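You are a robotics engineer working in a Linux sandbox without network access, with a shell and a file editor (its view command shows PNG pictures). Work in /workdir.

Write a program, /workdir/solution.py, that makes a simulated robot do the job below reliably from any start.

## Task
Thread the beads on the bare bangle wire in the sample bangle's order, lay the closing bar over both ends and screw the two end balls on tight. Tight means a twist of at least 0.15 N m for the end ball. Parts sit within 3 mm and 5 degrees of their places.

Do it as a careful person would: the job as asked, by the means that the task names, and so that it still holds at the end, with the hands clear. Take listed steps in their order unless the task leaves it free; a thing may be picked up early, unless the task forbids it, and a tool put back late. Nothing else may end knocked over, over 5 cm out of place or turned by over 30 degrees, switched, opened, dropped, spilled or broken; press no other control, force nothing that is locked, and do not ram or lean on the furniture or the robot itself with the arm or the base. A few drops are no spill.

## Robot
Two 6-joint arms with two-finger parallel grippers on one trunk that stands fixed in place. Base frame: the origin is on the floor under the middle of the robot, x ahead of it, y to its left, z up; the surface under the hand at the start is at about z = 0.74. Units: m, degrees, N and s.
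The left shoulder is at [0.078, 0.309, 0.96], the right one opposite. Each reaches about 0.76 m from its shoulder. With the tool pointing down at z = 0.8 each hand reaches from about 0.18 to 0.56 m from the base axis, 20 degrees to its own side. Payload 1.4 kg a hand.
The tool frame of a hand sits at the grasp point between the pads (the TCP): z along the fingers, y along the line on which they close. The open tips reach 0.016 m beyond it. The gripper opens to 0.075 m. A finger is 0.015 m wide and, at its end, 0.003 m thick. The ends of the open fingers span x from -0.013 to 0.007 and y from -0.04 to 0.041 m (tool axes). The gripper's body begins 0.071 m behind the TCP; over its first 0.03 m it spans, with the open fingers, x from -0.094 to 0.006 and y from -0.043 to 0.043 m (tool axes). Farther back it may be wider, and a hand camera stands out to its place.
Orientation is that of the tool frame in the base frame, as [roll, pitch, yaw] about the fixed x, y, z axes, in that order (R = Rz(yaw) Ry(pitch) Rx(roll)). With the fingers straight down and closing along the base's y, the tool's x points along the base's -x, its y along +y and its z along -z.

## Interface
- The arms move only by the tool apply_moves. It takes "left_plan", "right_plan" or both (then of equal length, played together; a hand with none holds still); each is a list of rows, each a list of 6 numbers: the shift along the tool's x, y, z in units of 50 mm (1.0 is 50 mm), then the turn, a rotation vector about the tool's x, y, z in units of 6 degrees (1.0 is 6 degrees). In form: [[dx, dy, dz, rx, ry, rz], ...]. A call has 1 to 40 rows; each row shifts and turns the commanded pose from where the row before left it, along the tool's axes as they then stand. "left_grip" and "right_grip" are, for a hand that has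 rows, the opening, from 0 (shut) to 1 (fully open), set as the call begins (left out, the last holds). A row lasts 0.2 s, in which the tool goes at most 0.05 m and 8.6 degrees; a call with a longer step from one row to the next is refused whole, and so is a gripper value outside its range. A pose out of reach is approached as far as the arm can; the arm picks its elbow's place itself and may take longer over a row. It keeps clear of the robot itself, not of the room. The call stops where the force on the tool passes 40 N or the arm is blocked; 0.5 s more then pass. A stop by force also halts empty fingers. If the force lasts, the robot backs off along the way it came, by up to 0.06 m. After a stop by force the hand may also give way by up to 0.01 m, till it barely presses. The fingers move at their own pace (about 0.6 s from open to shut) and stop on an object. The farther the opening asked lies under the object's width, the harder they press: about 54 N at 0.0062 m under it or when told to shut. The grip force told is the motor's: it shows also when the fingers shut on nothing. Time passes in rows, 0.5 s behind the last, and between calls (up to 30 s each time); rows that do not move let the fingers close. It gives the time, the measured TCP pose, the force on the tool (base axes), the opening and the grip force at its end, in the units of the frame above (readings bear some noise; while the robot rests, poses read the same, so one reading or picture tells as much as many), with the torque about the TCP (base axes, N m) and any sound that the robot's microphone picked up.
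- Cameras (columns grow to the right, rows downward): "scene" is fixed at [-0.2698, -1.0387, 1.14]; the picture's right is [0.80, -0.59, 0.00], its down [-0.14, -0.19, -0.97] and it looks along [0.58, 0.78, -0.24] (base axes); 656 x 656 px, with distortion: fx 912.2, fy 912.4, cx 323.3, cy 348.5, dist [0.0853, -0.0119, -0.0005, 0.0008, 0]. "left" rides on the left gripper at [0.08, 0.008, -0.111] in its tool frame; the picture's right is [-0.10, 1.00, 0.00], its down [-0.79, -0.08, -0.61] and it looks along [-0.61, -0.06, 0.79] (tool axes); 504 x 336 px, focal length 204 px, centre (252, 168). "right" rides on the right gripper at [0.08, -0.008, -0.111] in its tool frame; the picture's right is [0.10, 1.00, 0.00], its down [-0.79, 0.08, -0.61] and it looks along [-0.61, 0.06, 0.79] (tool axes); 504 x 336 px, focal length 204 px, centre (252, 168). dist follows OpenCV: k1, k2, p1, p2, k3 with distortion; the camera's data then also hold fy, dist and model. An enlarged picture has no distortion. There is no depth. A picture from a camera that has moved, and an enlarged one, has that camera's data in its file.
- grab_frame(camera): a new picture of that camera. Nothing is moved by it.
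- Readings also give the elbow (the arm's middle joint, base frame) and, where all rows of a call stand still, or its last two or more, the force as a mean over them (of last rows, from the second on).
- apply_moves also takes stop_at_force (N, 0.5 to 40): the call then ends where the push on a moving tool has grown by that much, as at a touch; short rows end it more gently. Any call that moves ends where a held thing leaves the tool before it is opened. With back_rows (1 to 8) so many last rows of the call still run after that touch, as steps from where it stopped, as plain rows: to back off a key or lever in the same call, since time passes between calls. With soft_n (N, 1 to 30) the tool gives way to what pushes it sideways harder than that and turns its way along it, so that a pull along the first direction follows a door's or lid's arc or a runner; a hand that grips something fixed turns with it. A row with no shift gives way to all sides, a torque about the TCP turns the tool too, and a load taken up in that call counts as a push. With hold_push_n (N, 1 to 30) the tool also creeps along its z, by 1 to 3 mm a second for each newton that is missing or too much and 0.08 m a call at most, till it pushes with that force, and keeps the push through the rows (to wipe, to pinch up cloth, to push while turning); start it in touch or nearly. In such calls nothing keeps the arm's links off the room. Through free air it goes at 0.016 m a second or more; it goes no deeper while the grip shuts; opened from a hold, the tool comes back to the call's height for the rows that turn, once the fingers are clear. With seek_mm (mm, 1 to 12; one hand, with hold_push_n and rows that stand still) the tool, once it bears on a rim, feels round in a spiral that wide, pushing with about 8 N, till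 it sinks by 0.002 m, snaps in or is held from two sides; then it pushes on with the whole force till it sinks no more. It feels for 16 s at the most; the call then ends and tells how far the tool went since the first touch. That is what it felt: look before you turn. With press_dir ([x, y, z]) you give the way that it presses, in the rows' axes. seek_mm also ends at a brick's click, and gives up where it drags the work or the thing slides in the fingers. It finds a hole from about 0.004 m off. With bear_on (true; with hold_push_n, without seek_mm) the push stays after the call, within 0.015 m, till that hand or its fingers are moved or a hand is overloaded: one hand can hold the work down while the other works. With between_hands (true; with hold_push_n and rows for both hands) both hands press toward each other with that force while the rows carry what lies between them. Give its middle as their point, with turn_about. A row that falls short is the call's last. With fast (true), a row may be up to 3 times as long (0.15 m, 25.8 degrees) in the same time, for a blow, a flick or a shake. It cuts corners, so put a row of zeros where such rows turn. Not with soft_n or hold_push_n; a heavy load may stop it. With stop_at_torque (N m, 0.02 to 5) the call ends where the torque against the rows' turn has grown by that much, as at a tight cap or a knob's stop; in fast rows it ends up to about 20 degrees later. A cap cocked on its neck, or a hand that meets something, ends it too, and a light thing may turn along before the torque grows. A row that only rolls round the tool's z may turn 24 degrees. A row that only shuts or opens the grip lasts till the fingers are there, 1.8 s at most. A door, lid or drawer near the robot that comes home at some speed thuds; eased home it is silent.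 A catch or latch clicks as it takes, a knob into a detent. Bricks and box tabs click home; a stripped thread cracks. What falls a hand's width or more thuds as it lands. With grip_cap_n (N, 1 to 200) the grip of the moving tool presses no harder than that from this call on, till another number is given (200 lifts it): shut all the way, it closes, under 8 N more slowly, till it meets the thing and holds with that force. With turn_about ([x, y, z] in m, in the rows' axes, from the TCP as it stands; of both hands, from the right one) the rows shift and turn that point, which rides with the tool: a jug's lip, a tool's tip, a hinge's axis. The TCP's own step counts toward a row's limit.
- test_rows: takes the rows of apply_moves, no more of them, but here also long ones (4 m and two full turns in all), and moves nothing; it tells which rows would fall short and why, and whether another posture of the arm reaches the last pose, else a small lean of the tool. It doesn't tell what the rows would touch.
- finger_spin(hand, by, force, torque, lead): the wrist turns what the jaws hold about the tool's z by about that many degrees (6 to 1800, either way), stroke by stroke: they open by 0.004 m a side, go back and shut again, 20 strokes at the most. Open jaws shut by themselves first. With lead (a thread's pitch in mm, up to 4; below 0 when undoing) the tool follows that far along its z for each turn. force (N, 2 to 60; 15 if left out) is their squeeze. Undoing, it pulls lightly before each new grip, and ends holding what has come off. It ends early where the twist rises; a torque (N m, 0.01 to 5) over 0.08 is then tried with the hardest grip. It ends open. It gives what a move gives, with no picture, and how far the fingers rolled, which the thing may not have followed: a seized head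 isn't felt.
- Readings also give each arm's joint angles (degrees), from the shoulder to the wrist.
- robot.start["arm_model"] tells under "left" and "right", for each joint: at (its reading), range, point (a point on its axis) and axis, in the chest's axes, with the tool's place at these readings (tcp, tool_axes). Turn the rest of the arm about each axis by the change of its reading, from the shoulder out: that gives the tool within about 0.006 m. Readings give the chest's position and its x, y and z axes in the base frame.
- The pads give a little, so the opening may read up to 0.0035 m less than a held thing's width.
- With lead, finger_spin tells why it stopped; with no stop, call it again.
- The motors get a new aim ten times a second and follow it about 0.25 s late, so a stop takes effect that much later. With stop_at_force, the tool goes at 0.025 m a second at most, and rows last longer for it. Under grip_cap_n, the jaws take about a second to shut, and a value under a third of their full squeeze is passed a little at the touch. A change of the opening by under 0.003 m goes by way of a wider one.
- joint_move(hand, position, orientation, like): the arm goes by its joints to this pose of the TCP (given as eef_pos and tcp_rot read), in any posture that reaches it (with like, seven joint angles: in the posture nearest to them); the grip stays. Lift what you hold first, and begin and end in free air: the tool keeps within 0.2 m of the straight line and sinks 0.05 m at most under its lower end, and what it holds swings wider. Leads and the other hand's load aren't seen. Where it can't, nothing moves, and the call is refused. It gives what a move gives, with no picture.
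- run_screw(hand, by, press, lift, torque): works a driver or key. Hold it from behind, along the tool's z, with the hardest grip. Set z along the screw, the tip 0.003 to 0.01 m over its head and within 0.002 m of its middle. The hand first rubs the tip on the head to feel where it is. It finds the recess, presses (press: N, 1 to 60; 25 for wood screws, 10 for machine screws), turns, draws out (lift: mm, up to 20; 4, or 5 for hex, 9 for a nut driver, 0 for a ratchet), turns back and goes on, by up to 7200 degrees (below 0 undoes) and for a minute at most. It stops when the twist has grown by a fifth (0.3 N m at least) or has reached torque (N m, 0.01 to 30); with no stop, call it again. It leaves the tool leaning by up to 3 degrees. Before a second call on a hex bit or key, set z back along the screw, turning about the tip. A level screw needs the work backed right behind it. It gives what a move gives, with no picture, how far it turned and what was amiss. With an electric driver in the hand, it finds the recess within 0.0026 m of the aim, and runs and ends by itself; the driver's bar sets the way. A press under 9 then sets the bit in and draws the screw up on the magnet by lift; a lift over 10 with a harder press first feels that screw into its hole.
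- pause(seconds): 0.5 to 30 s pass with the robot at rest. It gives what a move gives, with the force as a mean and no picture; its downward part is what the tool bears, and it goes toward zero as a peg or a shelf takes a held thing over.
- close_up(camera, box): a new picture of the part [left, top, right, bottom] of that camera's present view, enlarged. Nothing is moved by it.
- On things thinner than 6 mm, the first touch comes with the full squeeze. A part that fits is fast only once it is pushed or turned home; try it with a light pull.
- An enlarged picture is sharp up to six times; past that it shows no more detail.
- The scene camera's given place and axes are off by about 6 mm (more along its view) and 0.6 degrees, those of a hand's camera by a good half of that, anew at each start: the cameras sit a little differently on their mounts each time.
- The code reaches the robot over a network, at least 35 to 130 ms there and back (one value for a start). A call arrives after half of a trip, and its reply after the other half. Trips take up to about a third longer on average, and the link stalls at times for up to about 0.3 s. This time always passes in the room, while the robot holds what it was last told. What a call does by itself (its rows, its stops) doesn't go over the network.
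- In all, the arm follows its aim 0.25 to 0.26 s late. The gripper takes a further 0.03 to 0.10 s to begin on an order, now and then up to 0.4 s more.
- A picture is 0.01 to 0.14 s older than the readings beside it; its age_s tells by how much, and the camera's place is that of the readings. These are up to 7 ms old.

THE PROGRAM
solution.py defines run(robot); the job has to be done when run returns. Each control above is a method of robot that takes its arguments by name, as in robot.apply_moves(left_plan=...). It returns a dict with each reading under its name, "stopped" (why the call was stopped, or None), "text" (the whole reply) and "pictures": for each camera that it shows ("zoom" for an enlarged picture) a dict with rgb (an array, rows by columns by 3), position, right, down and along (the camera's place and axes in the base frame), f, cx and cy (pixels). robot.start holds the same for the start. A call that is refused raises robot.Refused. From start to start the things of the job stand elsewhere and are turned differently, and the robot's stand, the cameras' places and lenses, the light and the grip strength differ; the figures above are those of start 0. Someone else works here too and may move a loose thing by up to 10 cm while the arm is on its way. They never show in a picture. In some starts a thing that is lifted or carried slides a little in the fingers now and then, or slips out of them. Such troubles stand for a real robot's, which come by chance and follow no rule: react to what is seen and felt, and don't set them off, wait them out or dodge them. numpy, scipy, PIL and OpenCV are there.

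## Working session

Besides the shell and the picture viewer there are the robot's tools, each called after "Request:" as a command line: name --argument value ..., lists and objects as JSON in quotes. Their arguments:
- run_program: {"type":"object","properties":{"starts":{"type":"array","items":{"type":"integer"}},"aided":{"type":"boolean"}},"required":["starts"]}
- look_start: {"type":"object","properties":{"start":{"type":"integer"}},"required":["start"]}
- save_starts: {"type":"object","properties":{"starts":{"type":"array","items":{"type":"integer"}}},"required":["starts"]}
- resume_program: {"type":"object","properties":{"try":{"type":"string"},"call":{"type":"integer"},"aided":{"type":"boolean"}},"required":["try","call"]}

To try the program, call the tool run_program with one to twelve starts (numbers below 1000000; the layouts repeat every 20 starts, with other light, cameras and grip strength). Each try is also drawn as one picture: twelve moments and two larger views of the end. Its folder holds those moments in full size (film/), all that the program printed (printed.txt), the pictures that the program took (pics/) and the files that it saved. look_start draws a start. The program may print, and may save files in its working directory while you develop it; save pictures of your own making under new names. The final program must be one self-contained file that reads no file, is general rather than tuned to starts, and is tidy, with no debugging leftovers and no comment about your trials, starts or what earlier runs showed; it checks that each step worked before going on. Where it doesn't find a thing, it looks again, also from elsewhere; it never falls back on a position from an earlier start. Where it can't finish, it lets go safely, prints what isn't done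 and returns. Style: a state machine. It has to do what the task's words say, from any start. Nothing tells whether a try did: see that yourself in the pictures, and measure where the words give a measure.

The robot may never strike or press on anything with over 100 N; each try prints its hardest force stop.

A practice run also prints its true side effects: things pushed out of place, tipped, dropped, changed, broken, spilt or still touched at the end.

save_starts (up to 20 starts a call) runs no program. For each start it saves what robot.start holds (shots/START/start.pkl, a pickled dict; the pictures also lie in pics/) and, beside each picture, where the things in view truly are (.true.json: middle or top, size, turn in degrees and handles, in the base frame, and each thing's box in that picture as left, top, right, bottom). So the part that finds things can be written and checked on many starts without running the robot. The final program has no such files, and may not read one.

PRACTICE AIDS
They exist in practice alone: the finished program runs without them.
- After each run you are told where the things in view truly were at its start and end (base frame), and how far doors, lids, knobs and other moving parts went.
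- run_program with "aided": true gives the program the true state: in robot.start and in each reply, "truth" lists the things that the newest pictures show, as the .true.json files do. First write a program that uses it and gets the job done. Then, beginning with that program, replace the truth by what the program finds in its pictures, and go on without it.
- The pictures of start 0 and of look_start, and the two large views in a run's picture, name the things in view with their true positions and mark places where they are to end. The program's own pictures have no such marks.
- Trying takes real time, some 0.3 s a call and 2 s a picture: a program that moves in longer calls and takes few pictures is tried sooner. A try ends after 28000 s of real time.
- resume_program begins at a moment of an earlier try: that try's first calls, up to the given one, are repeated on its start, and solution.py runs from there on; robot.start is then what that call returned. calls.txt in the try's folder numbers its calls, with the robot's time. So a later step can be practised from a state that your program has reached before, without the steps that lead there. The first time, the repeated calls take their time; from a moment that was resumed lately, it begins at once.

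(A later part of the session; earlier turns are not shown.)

```bash
cd /workdir && cat src/40_calib.py src/45_layout.py src/47_parts.py
```

```text
# ---------------------------------------------------------------- calibration

def fingertips(opening):
    """The points of the two fingers that stand out farthest in the hand's picture (tool axes)."""
    return np.array([[0.0065, side * (opening / 2 + 0.0017), 0.015] for side in (-1, 1)])


def measure_table_tone(views):
    found = []
    for view in views:
        points = view.on_level(view.pixels(4), TABLE_Z)
        image = tones(view.rgb)[::4, ::4][(np.abs(points[..., 0] - 0.52) < 0.28) & (np.abs(points[..., 1]) < 0.45)]
        if len(image) > 100:
            found.append(np.median(image[image[:, 0] >= np.median(image[:, 0])], 0))
    return np.median(found, 0)


def sight_fingertip(views, tip):
    """The ray to a fingertip in the camera's axes. It is what stays dark in all pictures."""
    mount = views[0].chain.given_mount
    in_tool = [View(v.rgb, v.focal, v.centre, mount) for v in views]
    patches = [v.facing(tip, 0.0001, 130) for v in in_tool if v.shows(tip, 15)]
    grey = np.percentile([p.rgb.max(2) for p in patches], 75, axis=0)
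    dark = grey < (np.percentile(grey, 1) + np.percentile(grey, 70)) / 2
    _, labels, stats, _ = cv2.connectedComponentsWithStats(dark.astype(np.uint8))
    rows, columns = np.nonzero(labels == 1 + stats[1:, cv2.CC_STAT_AREA].argmax())
    return patches[0].ray([columns[rows < rows.min() + 12].mean(), rows.min()]) @ mount[:3, :3]


def group_sightings(sightings, gate):
    """Sightings of one and the same thing, the nearest first."""
    groups = []
    for seen in sorted(sightings, key=lambda s: s.distance):
        def miss(group):
            point = local(seen.view.frame, group[0].at())
            return norm(np.cross(point, seen.ray))
        same = min((g for g in groups if g[0].kind == seen.kind), key=miss, default=None)
        if same and miss(same) < gate:
            same.append(seen)
        else:
            groups.append([seen])
    return groups


def rest_height(group):
    """Height of a round part's middle, by whether the table or a grey board shows round it."""
    view, point = group[0].view, group[0].at()
    ring = np.c_[point[:2] + 0.012 * circle(36), np.full(36, TABLE_Z + 0.004)]
    ring = ring[norm(np.cross(ring - point, unit(point - view.eye))) > 1.25 * RADIUS]
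    on_board = np.mean(sample(tones(view.rgb), view.project(ring))[:, 2] - view.table_tone[2] > 0.2) > 0.2
    return TABLE_Z + on_board * BOARD_HEIGHT + (BALL_HEIGHT if group[0].kind == 'ball' else BEAD_HEIGHT) / 2


def calibrate(views, sightings, opening):
    """Fit both arms' errors so that all pictures agree on where the beads and the fingertips are."""
    chains = list(dict.fromkeys(v.chain for v in views))
    tips = fingertips(opening)
    tip_rays = [np.array([sight_fingertip([v for v in views if v.chain is c], t) for t in tips]) for c in chains]
    stations = {}
    for view in views:
        stations.setdefault((view.chain, view.joints.tobytes()), []).append(view)
    central = [min((v for v in views if v.chain is c), key=lambda v: norm(v.eye[:2] - [0.35, 0])) for c in chains]
    size = len(chains) * len(Chain.ERROR_SCALE)

    def apply(x):
        for chain, part in zip(chains, np.split(x[:size], len(chains))):
            chain.errors = Chain.USUAL_ERRORS + part * Chain.ERROR_SCALE
        for same in stations.values():
            tool = same[0].chain.true(same[0].joints)
            for each in same:
                each.put(tool)
        tip_miss = [unit(local(c.mount, tips)) - rays for c, rays in zip(chains, tip_rays)]
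        off_reading = [(v.tool - v.chain.nominal(v.joints))[:3, 3] / [0.003, 0.007, 0.006] for v in central]
        return np.r_[x[:size], np.ravel(tip_miss) / 0.0007, np.ravel(off_reading)]

    def softened(miss):
        length = norm(miss)[:, None] + 1e-9
        return (miss / length * np.sqrt(4 * np.log1p(length ** 2 / 4))).ravel()

    clear = [s for s in sightings if s.kind != 'white' and s.roundness > 0.6 and s.free > 0.9]
    x = np.zeros(size)
    for gate in (0.09, 0.04, 0.02):
        apply(x)
        points = np.array([s.at() for s in clear])
        pairs = np.array([(i, j) for i, j in itertools.combinations(range(len(clear)), 2)
                          if clear[i].kind == clear[j].kind and norm(points[i] - points[j]) < gate])
        if len(pairs) < 20:
            raise Trouble('too few beads are in sight to check the cameras by')

        def pair_misses(y):
            prior = apply(y)
            at = np.array([s.at() for s in clear])
            return np.r_[prior, softened((at[pairs[:, 0]] - at[pairs[:, 1]]) / (gate / 8))]
        x = least_squares(pair_misses, x, max_nfev=8).x

    apply(x)
    groups = [g for g in group_sightings([s for s in sightings if s.roundness > 0.55 and s.free > 0.9], 0.009)
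              if len(g) > 1]
    marks = np.array([g[0].at(rest_height(g)) for g in groups])
    seen = [s for g in groups for s in g]
    index = np.repeat(np.arange(len(groups)), [len(g) for g in groups])
    rays = np.array([s.ray for s in seen])

    def ray_misses(y):
        prior, moves = apply(y), y[size:].reshape(-1, 3) / 1000
        frames = np.array([s.view.frame for s in seen])
        expected = np.einsum('ni,nij->nj', (marks + moves)[index] - frames[:, :3, 3], frames[:, :3, :3])
        return np.r_[prior, softened((unit(expected) - rays) / 0.0015), softened(moves[:, 2:] / 0.0005)]
    apply(least_squares(ray_misses, np.r_[x, np.zeros(marks.size)], max_nfev=12).x)
# ---------------------------------------------------------------- the things on the table

STAND_RADIUS = 0.05
STAND_TOP_Z = TABLE_Z + 0.012
BOARD_SIZE = np.array([0.22, 0.17])
SAMPLE_TOP_Z = TABLE_Z + 0.15
CHARM_DROP = 0.08
# The beads on one side of a bangle, from the charm up: to the side, below the wire's ends (m), and their lean (degrees).
BEAD_PLACES = [(0.02, 0.0775, 57), (0.029, 0.068, 36), (0.035, 0.056, 14), (0.036, 0.043, 0), (0.036, 0.0305, 0),
               (0.036, 0.0185, 0)]


@dataclass(eq=False)
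class Block:
    """An upright box with round corners, which the hands keep clear of."""
    middle: np.ndarray
    top: float
    size: tuple = (0.0, 0.0)
    yaw: float = 0.0
    radius: float = 0.0

    def beside(self, points):
        axes = level(np.array([self.yaw, self.yaw + 90]))
        out = np.abs((points - self.middle) @ axes.T) - np.divide(self.size, 2)
        return norm(np.maximum(out, 0)) + np.minimum(out.max(-1), 0) - self.radius

    def gap(self, points):
        out = np.stack([self.beside(points), points[..., 2] - self.top], -1)
        return norm(np.maximum(out, 0)) + np.minimum(out.max(-1), 0)


class TopView:
    """The table from above, put together from the hands' pictures."""
    CELL = 0.002

    def __init__(self, views, opening):
        self.views = views
        self.tones = [tones(v.rgb) - np.float32(v.table_tone) for v in views]
        self.open = [1 - v.covered([place(v.tool, finger_corners(opening, s)) for s in (-1, 1)], 8) for v in views]

    def patches(self, test, z, share=0.6, smooth=3):
        """The patches on a level whose tones pass a test in most pictures, the largest first."""
        grid = np.stack(np.meshgrid(np.arange(0.16, 0.92, self.CELL), np.arange(-0.8, 0.8, self.CELL), z), -1)[:, :, 0]
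        passed, shown = np.zeros((2,) + grid.shape[:2])
        for view, image, free in zip(self.views, self.tones, self.open):
            pixels = view.project(grid)
            weight = sample(free, pixels) * view.shows(grid)
            passed += weight * sample(test(image).astype(np.float32), pixels)
            shown += weight
        mask = (passed > share * shown + 1e-3).astype(np.uint8)
        for operation in (cv2.MORPH_CLOSE, cv2.MORPH_OPEN):
            mask = cv2.morphologyEx(mask, operation, cv2.getStructuringElement(cv2.MORPH_ELLIPSE, (smooth, smooth)))
        outlines = cv2.findContours(mask, cv2.RETR_EXTERNAL, cv2.CHAIN_APPROX_SIMPLE)[0]
        blocks = []
        for outline in sorted(outlines, key=cv2.contourArea, reverse=True):
            middle, size, yaw = cv2.minAreaRect(grid[outline[:, 0, 1], outline[:, 0, 0], :2].astype(np.float32))
            blocks.append(Block(np.r_[middle, z], z, (max(size), min(size)), wrap(yaw + 90 * (size[1] > size[0]), 180)))
        return blocks

    def stand(self):
        for patch in self.patches(lambda t: (t[..., 1] < -0.8) & (np.abs(t[..., 2] - 0.6) < 0.7), STAND_TOP_Z, smooth=13):
            if np.abs(np.array(patch.size) - 2 * STAND_RADIUS).max() < 0.014 and abs(patch.middle[1]) < 0.35:
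                return Block(patch.middle, STAND_TOP_Z, radius=STAND_RADIUS)
        raise Trouble('the stand is not in sight')

    def boards(self):
        patches = self.patches(lambda t: (t[..., 0] < -0.15) & (norm(t[..., 1:] - [-0.05, 0.42]) < 0.2),
                               TABLE_Z + BOARD_HEIGHT, 0.5, 11)
        return [Block(p.middle, p.top, BOARD_SIZE, p.yaw) for p in patches
                if np.abs(p.size - BOARD_SIZE + 0.018).max() < 0.02]

    def cups(self):
        """Dishes, which show round at the height of their rim, and taller cups."""
        patches = self.patches(lambda t: norm(t[..., 1:]) > 0.7, TABLE_Z + 0.04, 0.8, 15)
        return [Block(p.middle, TABLE_Z + (0.04 if p.size[0] - p.size[1] < 0.016 else 0.11), (p.size[0] - p.size[1], 0),
                      p.yaw, p.size[1] / 2) for p in patches if 0.04 < p.size[1] < 0.16 and abs(p.middle[1]) > 0.35]

    def bar(self):
        best = None
        for patch in self.patches(lambda t: (t[..., 2] < -0.55) | (t[..., 0] < -1.1), BAR_REST_Z, 0.5, 5):
            shown = [v for v in self.views if v.shows(patch.middle, 40)]
            if shown and 0.05 < patch.size[0] < 0.135 and patch.size[1] < 0.05:
                view = min(shown, key=lambda v: norm(v.eye - patch.middle))
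                fit = find_bar(view, patch.middle, patch.yaw + np.arange(-15, 16, 3), 0.025, 0.0005)
                best = max(best or fit, fit, key=lambda f: f.support)
        return best.frame if best and best.support > 0.45 else None

    def sample(self):
        """Roughly, the frame of the sample bangle: a red charm, beads and a gold bar before a dark board."""
        def spots(pairs):
            return np.array([[0, side * y, -drop] for side in (1, -1) for y, drop, *_ in pairs])
        signs = [(spots([(0, CHARM_DROP)]), lambda t: t[..., 1] > 0.7),
                 (spots([(0.01, 0.0095), (0.025, 0.0095), (0.036, 0)]), lambda t: t[..., 2] < -0.6),
                 (spots([(0.005, 0.052), (0.018, 0.047), (0.021, 0.037), (0.021, 0.027)]), is_charcoal),
                 (spots(BEAD_PLACES), lambda t: ~is_charcoal(t))]
        masks = [[cv2.GaussianBlur(test(image) * np.float32(free), (0, 0), 1.8) for _, test in signs]
                 for image, free in zip(self.tones, self.open)]

        def best(places):
            frames = np.array([upright(yaw, p) for p in places for yaw in range(-70, 71, 5)])
            points = [np.einsum('fij,nj->fni', frames[:, :3, :3], p) + frames[:, None, :3, 3] for p, _ in signs]
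            scores = sum(np.prod([(sample(m, view.project(p)) * view.shows(p)).mean(1) + 0.05
                                  for m, p in zip(its_masks, points)], 0) for view, its_masks in zip(self.views, masks))
            return frames[scores.argmax()]

        charms = [p.middle + CHARM_DROP * UP for p in self.patches(signs[0][1], SAMPLE_TOP_Z - CHARM_DROP, 0.3, 1)
                  if p.size[0] < 0.03]
        if not charms:
            raise Trouble('the sample bangle is not in sight')
        rough, steps = best(charms)[:3, 3], np.arange(-0.006, 0.0061, 0.002)
        return best([rough + [x, y, 0] for x in steps for y in steps])


def is_charcoal(tone):
    return (tone[..., 0] < -0.65) & (norm(tone[..., 1:] - [0, 0.25]) < 0.5)


def find_bar(view, middle, yaws, reach, pixel_size):
    """Fit the closing bar, which lies flat near a place with one of these headings."""
    edges = Edges(view, middle, reach + 0.056, pixel_size)
    frame, _ = max((edges.search(BAR, upright(yaw, middle), reach) for yaw in yaws),
                   key=lambda found: found[1])
    frame[:3, 3] = meet_level(view.eye, frame[:3, 3] - view.eye, middle[2])
    return edges.fit(BAR, frame, depth=0.005, spin=5)
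# ---------------------------------------------------------------- the parts and the bangle

@dataclass(eq=False)
class Part:
    """A bead (by its colour), a 'ball' or the 'bar'. The z of its frame is what points up on the wire's end."""
    kind: str
    frame: np.ndarray
    tried: list = field(default_factory=list)

    def __str__(self):
        return {'ball': 'end ball', 'bar': 'closing bar'}.get(self.kind, f'{self.kind} bead')

    @property
    def is_bead(self):
        return self.kind not in ('ball', 'bar')

    @property
    def position(self):
        return self.frame[:3, 3]

    @property
    def shape(self):
        return {'ball': BALL, 'bar': BAR}.get(self.kind, BEAD)

    @property
    def height(self):
        return {'ball': BALL_HEIGHT, 'bar': BAR_SIZE[2]}.get(self.kind, BEAD_HEIGHT)

    @property
    def depth(self):
        """How far its middle lies above the ground."""
        if self.kind == 'bar':
            return float(np.clip(self.position[2] - TABLE_Z, self.height / 2 + 0.001, 0.007))
        return self.height / 2 if abs(self.frame[2, 2]) > 0.95 else RADIUS

    @property
    def block(self):
        if self.kind == 'bar':
            return Block(self.position, self.position[2] + self.height / 2, (0.1, 0.034), heading(self.frame[:3, 0]))
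        return Block(self.position, self.position[2] + self.depth, radius=RADIUS)

    def kind_in(self, view):
        """What kind of round part a picture shows on this one's flank."""
        eye = local(self.frame, view.eye)
        flank = view.facing(place(self.frame, 0.9 * RADIUS * unit(eye * [1, 1, 0])), 0.0002, 14)
        return kind_of(np.median(tones(flank.rgb), (0, 1)) - view.table_tone, view.table_tone)

    def fit_lie(self, views):
        """Find how a round part lies: on one of its ends, on its side, or leaning on something."""
        lies = [(0, 0, 0.1)] + [(yaw, 90, 0) for yaw in range(0, 180 if self.is_bead else 360, 15)]
        lies += [(yaw, tilt, 0) for yaw in range(0, 360, 30) for tilt in (30, 60)] if self.is_bead else [(0, 180, 0)]
        found = []
        for view, point in views:
            edges = Edges(view, point, 0.012, 0.00015)
            found.append([])
            for yaw, tilt, favour in lies:
                fit = edges.find(self.shape, [upright(yaw, point, tilt)], 0.0015, tilt=10 if self.is_bead else 1)
                mouth = 0 if self.is_bead else edges.fit(BALL_MOUTH, fit.frame, depth=1e-4).support
                found[-1].append((fit.support + favour * (fit.axis[2] > 0.98) + 2 * max(mouth - 0.4, 0), fit))
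        best = np.sum([[score for score, _ in row] for row in found], 0).argmax()
        fit = found[0][best][1]
        tilt = np.degrees(np.arccos(fit.axis[2]))
        tilt -= wrap(tilt, 90) * (abs(wrap(tilt, 90)) < 10)
        self.frame = upright(heading(fit.axis), (fit.position + views[0][1]) / 2, tilt)
        return fit.support


class Bangle:
    """A bangle. Its frame lies midway between the wire's ends, with y toward the left one.

    places holds its parts in these axes, in the order in which they go on; count tells how many are on.
    """

    def __init__(self, frame):
        self.frame, self.count = frame, 0
        self.places = [Part('bead', upright(90 * end, [0, end * y, -drop], lean))
                       for y, drop, lean in BEAD_PLACES for end in (1, -1)]
        self.places.append(Part('bar', upright(90, [0, 0, -0.0095])))
        self.places += [Part('ball', upright(0, [0, end * WIRE_SPAN / 2, 0.0005])) for end in (1, -1)]

    @property
    def middle(self):
        return self.frame[:3, 3]

    @property
    def yaw(self):
        return heading(self.frame[:3, 0])

    @property
    def next(self):
        return self.places[self.count]

    @property
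    def end(self):
        """Which end the next part goes on: 1 left, -1 right, 0 both."""
        return np.sign(self.next.position[1])

    @property
    def block(self):
        return Block(self.middle, self.middle[2] + RADIUS, (0, WIRE_SPAN), self.yaw, RADIUS)

    @property
    def corners(self):
        return place(self.frame, [(0, y, z) for y in (-0.04, 0.04) for z in (-CHARM_DROP, 0.005)])

    def tip(self, end):
        return place(self.frame, [0, end * WIRE_SPAN / 2, 0])

    def end_marks(self):
        """What shows at each end, with its frame: the bare wire, its stub over the bar, or the ball."""
        bare = WIRE_STUB if self.count > len(self.places) - 3 else WIRE_END
        return [(BALL, ball.frame) if ball in self.places[:self.count] else (bare, upright(0, ball.position * [1, 1, 0]))
                for ball in self.places[-2:]]

    def find(self, view, turns):
        """Find it in a picture, turned by about one of these angles. Returns how well the picture bears it out."""
        pieces = self.end_marks() + [(p.shape, p.frame) for p in self.places[:self.count] if p.kind != 'ball']
        edges = Edges(view, self.corners.mean(0), 0.07, 0.0003)
        sight = unit(self.middle - view.eye)
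        guesses = [upright(self.yaw + angle, self.middle + far * sight) for angle in turns for far in (-0.004, 0, 0.004)]
        fit = edges.find(Shape.joined(pieces), guesses, 0.01, keep=4, depth=0.005, tilt=0.1, spin=5)
        self.frame = upright(heading(fit.frame[:3, 0]), fit.position)
        return fit.support

    def find_ends(self, view, reach, in_front=()):
        """Where a picture shows the two ends. Their distance from the camera follows from their span."""
        rays = []
        for shape, frame in self.end_marks():
            guess = self.frame @ frame
            fit = Edges(view, guess[:3, 3], 0.0135 + reach, 0.00013, in_front).find(shape, [guess], reach, depth=1e-4)
            note('end', fit.support, (fit.position - guess[:3, 3]) * 1e3)
            if fit.support < 0.45:
                raise Trouble('the wire is not where it was')
            rays.append(fit.position - frame[2, 3] * UP - view.eye)
        along, sights = self.frame[:3, 1], unit(rays)
        weights = np.eye(3) + 10 * np.outer(along, along)
        design = np.vstack([weights @ (sights.T * [1, -1]), 0.12 * np.eye(2)])
        fars = np.linalg.lstsq(design, np.r_[weights @ (WIRE_SPAN * along - rays[0] + rays[1]), 0, 0], rcond=None)[0]
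        tips = view.eye + rays + fars[:, None] * sights
        note('fars', fars * 1e3, (tips[0] - tips[1] - WIRE_SPAN * along) * 1e3)
        if norm(tips[0] - tips[1] - WIRE_SPAN * along) > 0.0025 or np.abs(fars).max() > reach:
            raise Trouble('the ends of the wire are not seen clearly')
        return tips

    def part_at(self, index):
        return Part(self.places[index].kind, self.frame @ self.places[index].frame)
```

```bash
cd /workdir && cat src/48_table.py src/50_arm.py src/60_survey.py src/65_plan.py
```

```text
# ---------------------------------------------------------------- what is where

def hand_spheres(opening):
    """Spheres that cover the fingers, and others that cover the rest of the hand: x, y, z (tool axes) and radius."""
    outline = np.array([(0.007, -0.06), (0.007, 0.016), (-0.006, 0.016), (-0.075, -0.06)])
    edge = np.concatenate([np.linspace(a, b, n) for a, b, n in zip(outline, outline[1:], (16, 4, 20))])
    fingers = [(x, side * y, z, 0) for x, z in edge for side in (-1, 1) for y in (RADIUS + 0.002, opening / 2 + 0.0035)]
    body = [(x, y, -0.073, 0.002) for x in np.linspace(-0.092, 0.004, 6) for y in np.linspace(-0.041, 0.041, 5)]
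    cube = [0.087, 0, -0.12] + np.array(list(itertools.product((-0.009, 0.009), (-0.017, 0, 0.017), (-0.009, 0.009)))) @ turn([0, 0.66, 0])
    camera = [(*corner, 0.004) for corner in cube] + [(x, 0, -0.125, 0.006) for x in (0.0, 0.02, 0.04, 0.06)]
    wrist = [(-0.044, 0, z, 0.034) for z in np.arange(-0.28, -0.1, 0.025)] + [(-0.1, 0, -0.19, 0.04)]
    return np.array(fingers), np.array(body + camera + wrist)


class Table:
    """The things on the table, as last seen."""
    SURFACE = Block(TABLE_Z * UP, TABLE_Z, (4.0, 4.0))
    ROBOT_BASE = Block(np.zeros(3), 0.845, (0.29, 0.9))

    def __init__(self):
        self.cups, self.boards, self.parts = [], [], []
        self.bangle = self.sample = self.stand = None

    def take_stock(self, top, sightings):
        """Start anew from the pictures of a survey."""
        self.stand, self.boards = top.stand(), top.boards()
        self.sample = self.sample or Bangle(top.sample())
        self.cups = top.cups()
        self.parts = []
        self.bangle = self.bangle or Bangle(np.eye(4))
        self.bangle.frame[:3, 3] = [*self.stand.middle[:2], WIRE_TOP_Z]
        for group in group_sightings([seen for seen in sightings if self.is_loose(seen)], 0.008):
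            if len(group) > 1 or group[0].roundness > 0.7:
                self.add(group[0].kind, group[0].at(rest_height(group)))
        bar = top.bar()
        if bar is not None:
            self.parts = [p for p in self.parts if np.any(np.abs(local(bar, p.position))[:2] > BAR_SIZE[:2] / 2 + 0.003)]
            self.parts.append(Part('bar', bar))

    @property
    def fixtures(self):
        """The tall things: cups, the bangle, and the sample with its base and its back board."""
        frame, yaw = self.sample.frame, self.sample.yaw
        return self.cups + [self.bangle.block, Block(frame[:3, 3], TABLE_Z + 0.055, (0.055, 0.112), yaw),
                            Block(place(frame, [0.008, 0, 0]), SAMPLE_TOP_Z + 0.03, (0.036, 0.1), yaw)]

    def is_loose(self, seen):
        """Whether a sighting is of a part on the table, not of something on a tall thing before it."""
        line = np.linspace(seen.at(), seen.view.eye, 100)
        return all(block.gap(line).min() > 0 for block in self.fixtures)

    def add(self, kind, point):
        if not any(p.kind == kind and norm(p.position - point) < 0.012 for p in self.parts):
            self.parts.append(Part(kind, upright(0, point)))

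    def update(self, view, middle, radius):
        """Take the round parts about a place from a new picture. Returns the kinds and places of those it shows."""
        found = [(s.kind, s.at(rest_height([s]))) for s in sight_round_parts(view) if self.is_loose(s)]
        self.parts = [p for p in self.parts if p.kind == 'bar' or norm(p.position - middle) > radius
                      or any(p.kind == kind and norm(p.position - point) < 0.012 for kind, point in found)]
        for kind, point in found:
            self.add(kind, point)
        return found

    def blocks(self, without=None):
        return ([self.SURFACE, self.ROBOT_BASE, self.stand] + self.fixtures + self.boards
                + [p.block for p in self.parts if without is None or norm(p.position - without.position) > 0.01])

    def in_sight(self, eye, part):
        """Whether nothing stands between a camera and the upper half of a part."""
        line = np.linspace(part.position, eye, 60)[3:]
        return all(np.all((b.beside(line) > RADIUS) | (line[:, 2] > b.top)) for b in self.blocks(part))

    def room(self, goal, opening, part):
        """How much room the hand has when it is at a part. Down to -0.004 m it may still do."""
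        fingers, rest = hand_spheres(opening)
        finger_points, rest_points = place(goal, fingers[:, :3]), place(goal, rest[:, :3])
        gaps = []
        for block in self.blocks(part):
            finger_gap, rest_gap = block.gap(finger_points).min(), (block.gap(rest_points) - rest[:, 3]).min()
            if block.top > TABLE_Z + 0.03:
                gaps.append(min(finger_gap, rest_gap) - 0.009)
            else:
                gaps.append(2 * rest_gap - 0.004)
                if block.top > part.position[2] - part.depth + 0.004:
                    gaps.append(finger_gap)
        return min(gaps)

    def rise(self, tool, spheres):
        """By how much a tool pose must be raised so that these spheres pass well above everything."""
        points, radii = place(tool, spheres[:, :3]), spheres[:, 3]
        return max(np.max((b.top + 0.022 + radii - points[:, 2]) * (b.beside(points) < radii + 0.03), initial=0)
                   for b in self.blocks())

    def free_spots(self, room):
        """Bare places that both hands reach easily, the handiest first."""
        spots = np.array([(x, y, TABLE_Z) for x in np.arange(0.28, 0.46, 0.02) for y in np.arange(-0.2, 0.21, 0.02)])
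        spots = spots[np.all([b.beside(spots) > room for b in self.blocks()[1:]], 0)]
        return spots[np.argsort(norm(spots[:, :2] - [0.34, 0]))]
# ---------------------------------------------------------------- moving

FULL_OPENING = 0.075
GRIP_POINT = np.array([0.0025, 0.0, 0.0125])


class Arm(Chain):
    """One arm. Its soft joints stop short of their aim, so each is aimed past its goal."""
    SLACK = np.radians([0.17, 0.45, 0.27, 0.32, 0.22, 0.2])
    STIFFNESS = np.array([100, 130, 130, 30, 25, 15])

    def __init__(self, robot, side, shared):
        super().__init__(robot.start, side)
        self.robot, self.shared = robot, shared
        self.sign = 1 if side == 'left' else -1
        self.aim = self.read_pose(robot.start)
        self.bias, self.doubt = np.zeros(6), 6.0
        self.picture = robot.start['pictures'][side]
        self.opening = FULL_OPENING
        self._joints = (None, None)

    @property
    def reading(self):
        return self.shared['reading']

    @property
    def joints(self):
        if self._joints[0] is not self.reading:
            self._joints = (self.reading, self.read_joints(self.reading))
        return self._joints[1]

    @property
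    def here(self):
        return self.true(self.joints)

    @property
    def width(self):
        return self.reading[self.side + '_width']

    def send(self, aims, opening=None, step=0.03, swing=7.0, rest=0, **options):
        """Move the commanded pose along straight lines through the aims. Returns why it stopped early, or None."""
        rows, start = [], self.aim
        for end in aims:
            twist, shift = turn_vector(start[:3, :3].T @ end[:3, :3]), end[:3, 3] - start[:3, 3]
            count = int(np.ceil(max(norm(shift) / step, np.degrees(norm(twist)) / swing, 1)))
            for i in range(count):
                axes = start[:3, :3] @ turn(twist * i / count)
                rows.append((np.r_[shift @ axes / 0.05, np.degrees(twist) / 6] / count).tolist())
            start = end
        rows += [[0.0] * 6] * rest
        if opening is not None:
            options[self.side + '_grip'], self.opening = opening / FULL_OPENING, opening
        for first in range(0, len(rows), 40):
            self.shared['reading'] = self.robot.apply_moves(**{self.side + '_plan': rows[first:first + 40]}, **options)
            if self.reading['stopped']:
                self.aim = self.read_pose(self.reading)
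                return self.reading['stopped']
        self.aim = start
        return None

    def move(self, *goals, free=True, press=0.0, **options):
        """Bring the true tool through the goals. In free air, what it misses the last one by corrects the bias."""
        aims, q = [], self.joints
        first = q
        for goal in goals:
            before, q = q, self.solve(goal, q)[0]
            way = np.clip((q - before) / np.radians(0.12), -1, 1)
            strain = -press * self.jacobian(q, GRIP_POINT)[2] / self.STIFFNESS
            aims.append(self.nominal(q + way * self.SLACK + strain - self.bias))
        stopped = self.send(aims, **options)
        self.doubt = min(self.doubt + 0.15 + (np.abs(q - first).max() / 0.15) ** 2, 6.0)
        if free and not stopped:
            miss = self.joints - q
            self.doubt += 6.0 * (np.abs(miss).max() > np.radians(0.8))
            self.doubt /= 1 + self.doubt
            self.bias += self.doubt * miss
        return stopped

    def settle(self, goal, within, tries=5):
        """Move to a pose in free air till the tool rests that near it sideways."""
        for _ in range(tries):
            self.move(goal, step=0.006)
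            miss = place(self.here, GRIP_POINT) - place(goal, GRIP_POINT)
            if norm(miss * [1, 1, 0.6]) < within:
                break

    def nudge(self, shift, **options):
        return self.move(shifted(self.here, shift), **options)

    def grip(self, opening, **options):
        return self.send([], opening, rest=4, **options)

    def look(self, box):
        picture = self.robot.close_up(camera=self.side, box=[float(b) for b in box])['pictures']['zoom']
        return HandView(picture, self, self.joints)

    def look_at(self, points, margin=0.015):
        """A picture, as much enlarged as is of use, of some points with a margin round them."""
        view, points = HandView(self.picture, self, self.joints), np.reshape(points, (-1, 3))
        size, pixels = np.array(view.rgb.shape[1::-1]), view.project(points)
        border = margin * view.focal / local(view.frame, points)[:, 2].min()
        half = size * np.clip(((np.ptp(pixels, axis=0) + 2 * border) / size).max(), 1 / 6, 1) / 2
        middle = np.clip((pixels.min(0) + pixels.max(0)) / 2, half, size - half)
        return self.look(np.r_[middle - half, middle + half])
# ---------------------------------------------------------------- ways through the air

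# Heading, pitch and place of the left hand for the look over the table; the right hand mirrors them.
SURVEY = [(0, -5, (0.30, 0.30, 1.00)), (0, 8, (0.46, 0.30, 0.98)), (0, 25, (0.53, 0.30, 0.98)),
          (-30, 22, (0.46, 0.08, 1.00)), (-25, 52, (0.42, 0.14, 1.00)), (-25, 35, (0.36, 0.14, 1.00)),
          (-45, 0, (0.31, 0.08, 1.00))]


def park_pose(arm):
    return pose(tool_rotation(arm.sign * 25, 10), [0.27, arm.sign * 0.42, 1.0])


def survey_views(arms, swing):
    """Pictures of the whole table. With a swing (degrees) about the arms' feet they are taken from elsewhere."""
    views = []
    for arm in arms:
        arm.move(park_pose(arm), opening=FULL_OPENING)
    for arm in arms:
        swung = upright(arm.sign * swing, arm.foot) @ upright(0, -arm.foot)
        for yaw, pitch, position in SURVEY:
            arm.move(swung @ pose(tool_rotation(arm.sign * yaw, pitch), np.multiply(position, [1, arm.sign, 1])), rest=1)
            views += [arm.look(box) for box in ([0, 0, 270, 180], [234, 0, 504, 180])]
        arm.table_tone = measure_table_tone([v for v in views if v.chain is arm])
        arm.move(park_pose(arm))
    return views


def view_poses(arms, table, part, elevations):
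    """Arms, with poses above all things, whose cameras see a part clear of the fingers."""
    for arm in sorted(arms, key=lambda a: norm(a.foot - part.position)):
        for swing, elevation in itertools.product((0, -30, 30, -60, 60), elevations):
            yaw = arm.bearing(part.position) + swing
            rotation = tool_rotation(yaw, 72 - elevation)
            eye, sight = rotation @ arm.mount[:3, 3], tool_rotation(yaw, 90 - elevation)[:, 2]
            goal = pose(rotation, part.position - eye + sight * (CLEAR_Z + eye[2] - part.position[2]) / sight[2])
            if table.in_sight(goal[:3, 3] + eye, part) and arm.reaches(goal):
                yield arm, goal


def front_poses(arms, bangle):
    """Arms, with poses, whose cameras see a whole bangle from before it."""
    for back, swing, arm in itertools.product((0.06, 0.12, 0.2), (0, -15, 15, -30, 30), arms):
        goal = pose(tool_rotation(bangle.yaw + swing, 45), bangle.middle - back * level(bangle.yaw + swing) + 0.05 * UP)
        if arm.reaches(goal):
            yield arm, goal


def way_to(arm, goal, table, load=None):
    """Poses that lead a hand to a goal, in one arch over whatever lies between."""
    first, last = arm.joints, arm.solve(goal, arm.zero)[0]
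    spheres = np.concatenate([*hand_spheres(arm.opening), np.zeros((0, 4)) if load is None else load])
    coarse = np.array([arm.true(q) for q in np.linspace(first, last, 6)])
    lengths = [max(norm(b[:3, 3] - a[:3, 3]) / 0.027, norm(turn_vector(a[:3, :3].T @ b[:3, :3])) / 0.11)
               for a, b in zip(coarse, coarse[1:])]
    poses = [arm.true(q) for q in np.linspace(first, last, 2 + int(sum(lengths)))]
    heights = np.array([p[2, 3] + table.rise(p, spheres) for p in poses])
    heights = np.minimum(np.maximum.accumulate(heights), np.maximum.accumulate(heights[::-1])[::-1])
    return [arm.true(arm.solve(shifted(p, (z - p[2, 3]) * UP), q, spare=0.012)[0])
            for p, z, q in zip(poses, heights, np.linspace(first, last, len(poses)))]
# ---------------------------------------------------------------- choosing grasps

PICK_PITCHES = (-35, -20, 0, 20, 25, 30, 35, 40, 45, 50, 53)
RELEASE_PITCHES = np.arange(-35, 51)
SCREW_PITCH = 35
SCREW_POINT = np.array([0.0025, 0, 0.012])


class Grasp:
    """How a hand holds a part, or is to: frame is the part's, in the tool's axes, with its x ahead of the hand."""

    def __init__(self, arm, part, rotation, point):
        self.arm, self.part, self.rotation, self.point = arm, part, rotation, point
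        self.opening = self.frame = None
        self.saw(pose(rotation.T @ part.frame[:3, :3], point))

    def saw(self, frame):
        axis = frame[:3, 2]
        if self.part.kind != 'ball' and axis[0] + axis[2] > 0:
            axis = -axis
        across = frame[:3, 1] * np.sign(frame[1, 1]) if self.part.kind == 'bar' else np.array([1e-3, 1, 0])
        ahead = unit(np.cross(across, axis))
        self.frame = pose(np.transpose([ahead, np.cross(axis, ahead), axis]), frame[:3, 3])

    @property
    def held_at(self):
        return self.arm.here @ self.frame

    def tool_for(self, yaw, position):
        """The tool pose that holds the part upright at a position."""
        return upright(yaw, position) @ np.linalg.inv(self.frame)

    def release(self):
        """How many more grasps the part needs if it is set down as well as can be, and the pitch for that."""
        ups = -level(RELEASE_PITCHES)[:, :2] @ self.frame[[2, 0], 2]
        ups = ups if self.part.kind == 'ball' else np.abs(ups)
        if ups.max() > 0.96:
            return 1, RELEASE_PITCHES[ups.argmax()]
        if np.abs(ups).min() < 0.14:
            return 2, RELEASE_PITCHES[np.abs(ups).argmin()]
        return 3, RELEASE_PITCHES[np.abs(ups).argmax()]

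    def delivery(self, bangle):
        """The heading from which the hand can put the part on the wire, or None.

        Round parts come best from before the other end: the span of the ends then gives the truest distance.
        """
        x, y, z = self.frame[:3, 2]
        if not (15 <= np.degrees(np.arctan2(-x, -z)) <= 58 and abs(y) < 0.25):
            return None
        over = bangle.tip(bangle.end) + 0.035 * UP
        angles = np.array([90, -90]) if self.part.kind == 'bar' else bangle.end * np.array([20, 10, 30, 0, 40, -10, 50])
        for yaw in bangle.yaw + angles:
            if all(self.arm.reaches(self.tool_for(yaw - stroke, over)) for stroke in {0, 45 * (self.part.kind == 'ball')}):
                return yaw
        return None


def grip_point(pitch, depth):
    """Where a part's middle sits on the pads (tool axes) when their lowest corner is so far below it."""
    sine, cosine = abs(np.sin(np.radians(pitch))), np.cos(np.radians(pitch))
    inward = min(depth / (sine + cosine), 0.0048)
    across = min((depth - inward * cosine) / max(sine, 1e-3), 0.0065) if pitch else 0.0065
    return np.array([0.007 - across if pitch > 0 else across - 0.006, 0, 0.016 - inward])


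def grasp_options(arms, part):
    """Ways to take a part: what speaks against each, how many more grasps it leaves to do, and the grasp."""
    yaws = heading(part.frame[:3, 0]) + np.arange(0, 360, 180 if part.kind == 'bar' else 10)
    for arm, yaw, pitch in itertools.product(arms, yaws, PICK_PITCHES):
        swing, far = abs(wrap(yaw - arm.bearing(part.position))), norm((part.position - arm.foot)[:2])
        if swing < 125 and far < 0.53 + 0.26 * np.sin(np.radians(pitch)) * np.cos(np.radians(swing)):
            grasp = Grasp(arm, part, tool_rotation(yaw, pitch), grip_point(pitch, part.depth - 0.0005))
            tried = sum(np.exp(-norm(turn_vector(r.T @ grasp.rotation)) / 0.3) for r in part.tried)
            cost, more = swing / 40 + abs(pitch - 38) / 15 + 20 * max(far - 0.5, 0) + 4 * tried, grasp.release()[0]
            yield from ((cost + 10 * n, n, grasp) for n in ((0, 1) if more == 1 else (more,)))


def plan_grasp(arms, table, part, most=3):
    """The best grasp of a part after which it needs at most so many more, or None."""
    best, least, deliverable = None, np.inf, {}
    for cost, more, grasp in sorted(grasp_options(arms, part), key=lambda option: option[0]):
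        if more > most or cost >= least:
            continue
        arm, goal = grasp.arm, pose_with(grasp.rotation, grasp.point, part.position)
        key = (arm, *np.round(grasp.frame[:3, 2], 2))
        if not more and key not in deliverable:
            deliverable[key] = grasp.delivery(table.bangle) is not None
        if not (more or deliverable[key]):
            continue
        cost += 3 * (not table.in_sight(place(goal, arm.mount[:3, 3]), part))
        for opening, narrow in ((0.032, 0), (0.024, 1)):
            room = table.room(goal, opening, part)
            total = cost + narrow + (max(0.007 - room, 0) / 0.002) ** 2
            if room > -0.004 and total < least and arm.reaches(goal, spare=0.005):
                best, least, grasp.opening = grasp, total, opening
    return best


def plan_drag(arms, table, part):
    """An arm, its pose with the lower open finger on top of a part, and a shift that brings the part nearer."""
    for arm in sorted(arms, key=lambda a: norm(a.foot - part.position)):
        for pitch, swing, roll in itertools.product((60, 68, 76), (0, -10, 10, -25, 25, -40, 40), (90, -90)):
            yaw = arm.bearing(part.position) + swing
            finger = np.array([0, -np.sign(roll) * (FULL_OPENING / 2 + 0.003), 0.016])
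            goal = pose_with(tool_rotation(yaw, pitch, roll), finger, part.position + part.depth * UP + 0.002 * level(yaw))
            shift = -0.04 * level(yaw)
            if (all(table.room(shifted(goal, t * shift), FULL_OPENING, part) > -0.004 for t in (0, 0.5, 1))
                    and arm.reaches(shifted(goal, 0.01 * UP), spare=0.005)):
                return arm, goal, shift
    raise Trouble(f'the {part} is out of reach')


def plan_strokes(arms, ball):
    """The arm that can swing its hand farthest round a ball on the wire, and its headings, clockwise."""
    def headings(arm):
        return [yaw for yaw in arm.bearing(ball) + np.arange(63, -64, -7)
                if arm.reaches(pose_with(tool_rotation(yaw, SCREW_PITCH), SCREW_POINT, ball + 0.005 * UP), spare=0.015)]
    return max(((arm, headings(arm)) for arm in arms), key=lambda plan: len(plan[1]) - norm(plan[0].foot - ball))


def plan_set_down(arms, table, grasp):
    """A tool pose that lays the held part on the table so that the next grasp of it is a better one."""
    more, pitch = grasp.release()
    is_bar = grasp.part.kind == 'bar'
    for spot in table.free_spots(0.06 if is_bar else 0.035)[:12]:
        for swing in sorted(range(-120, 121, 15), key=abs):
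            rotation = tool_rotation(grasp.arm.bearing(spot) + swing, pitch)
            laid = Part(grasp.part.kind, pose(rotation @ grasp.frame[:3, :3], spot))
            laid.frame[2, 3] += laid.depth
            goal = pose_with(rotation, grasp.frame[:3, 3], laid.position)
            if (table.room(goal, 0.032, laid) > 0 and grasp.arm.reaches(shifted(goal, 0.02 * UP))
                    and plan_grasp(arms, table, laid, more - 1)):
                return goal
    raise Trouble(f'there is no place to set the {grasp.part} down')
```

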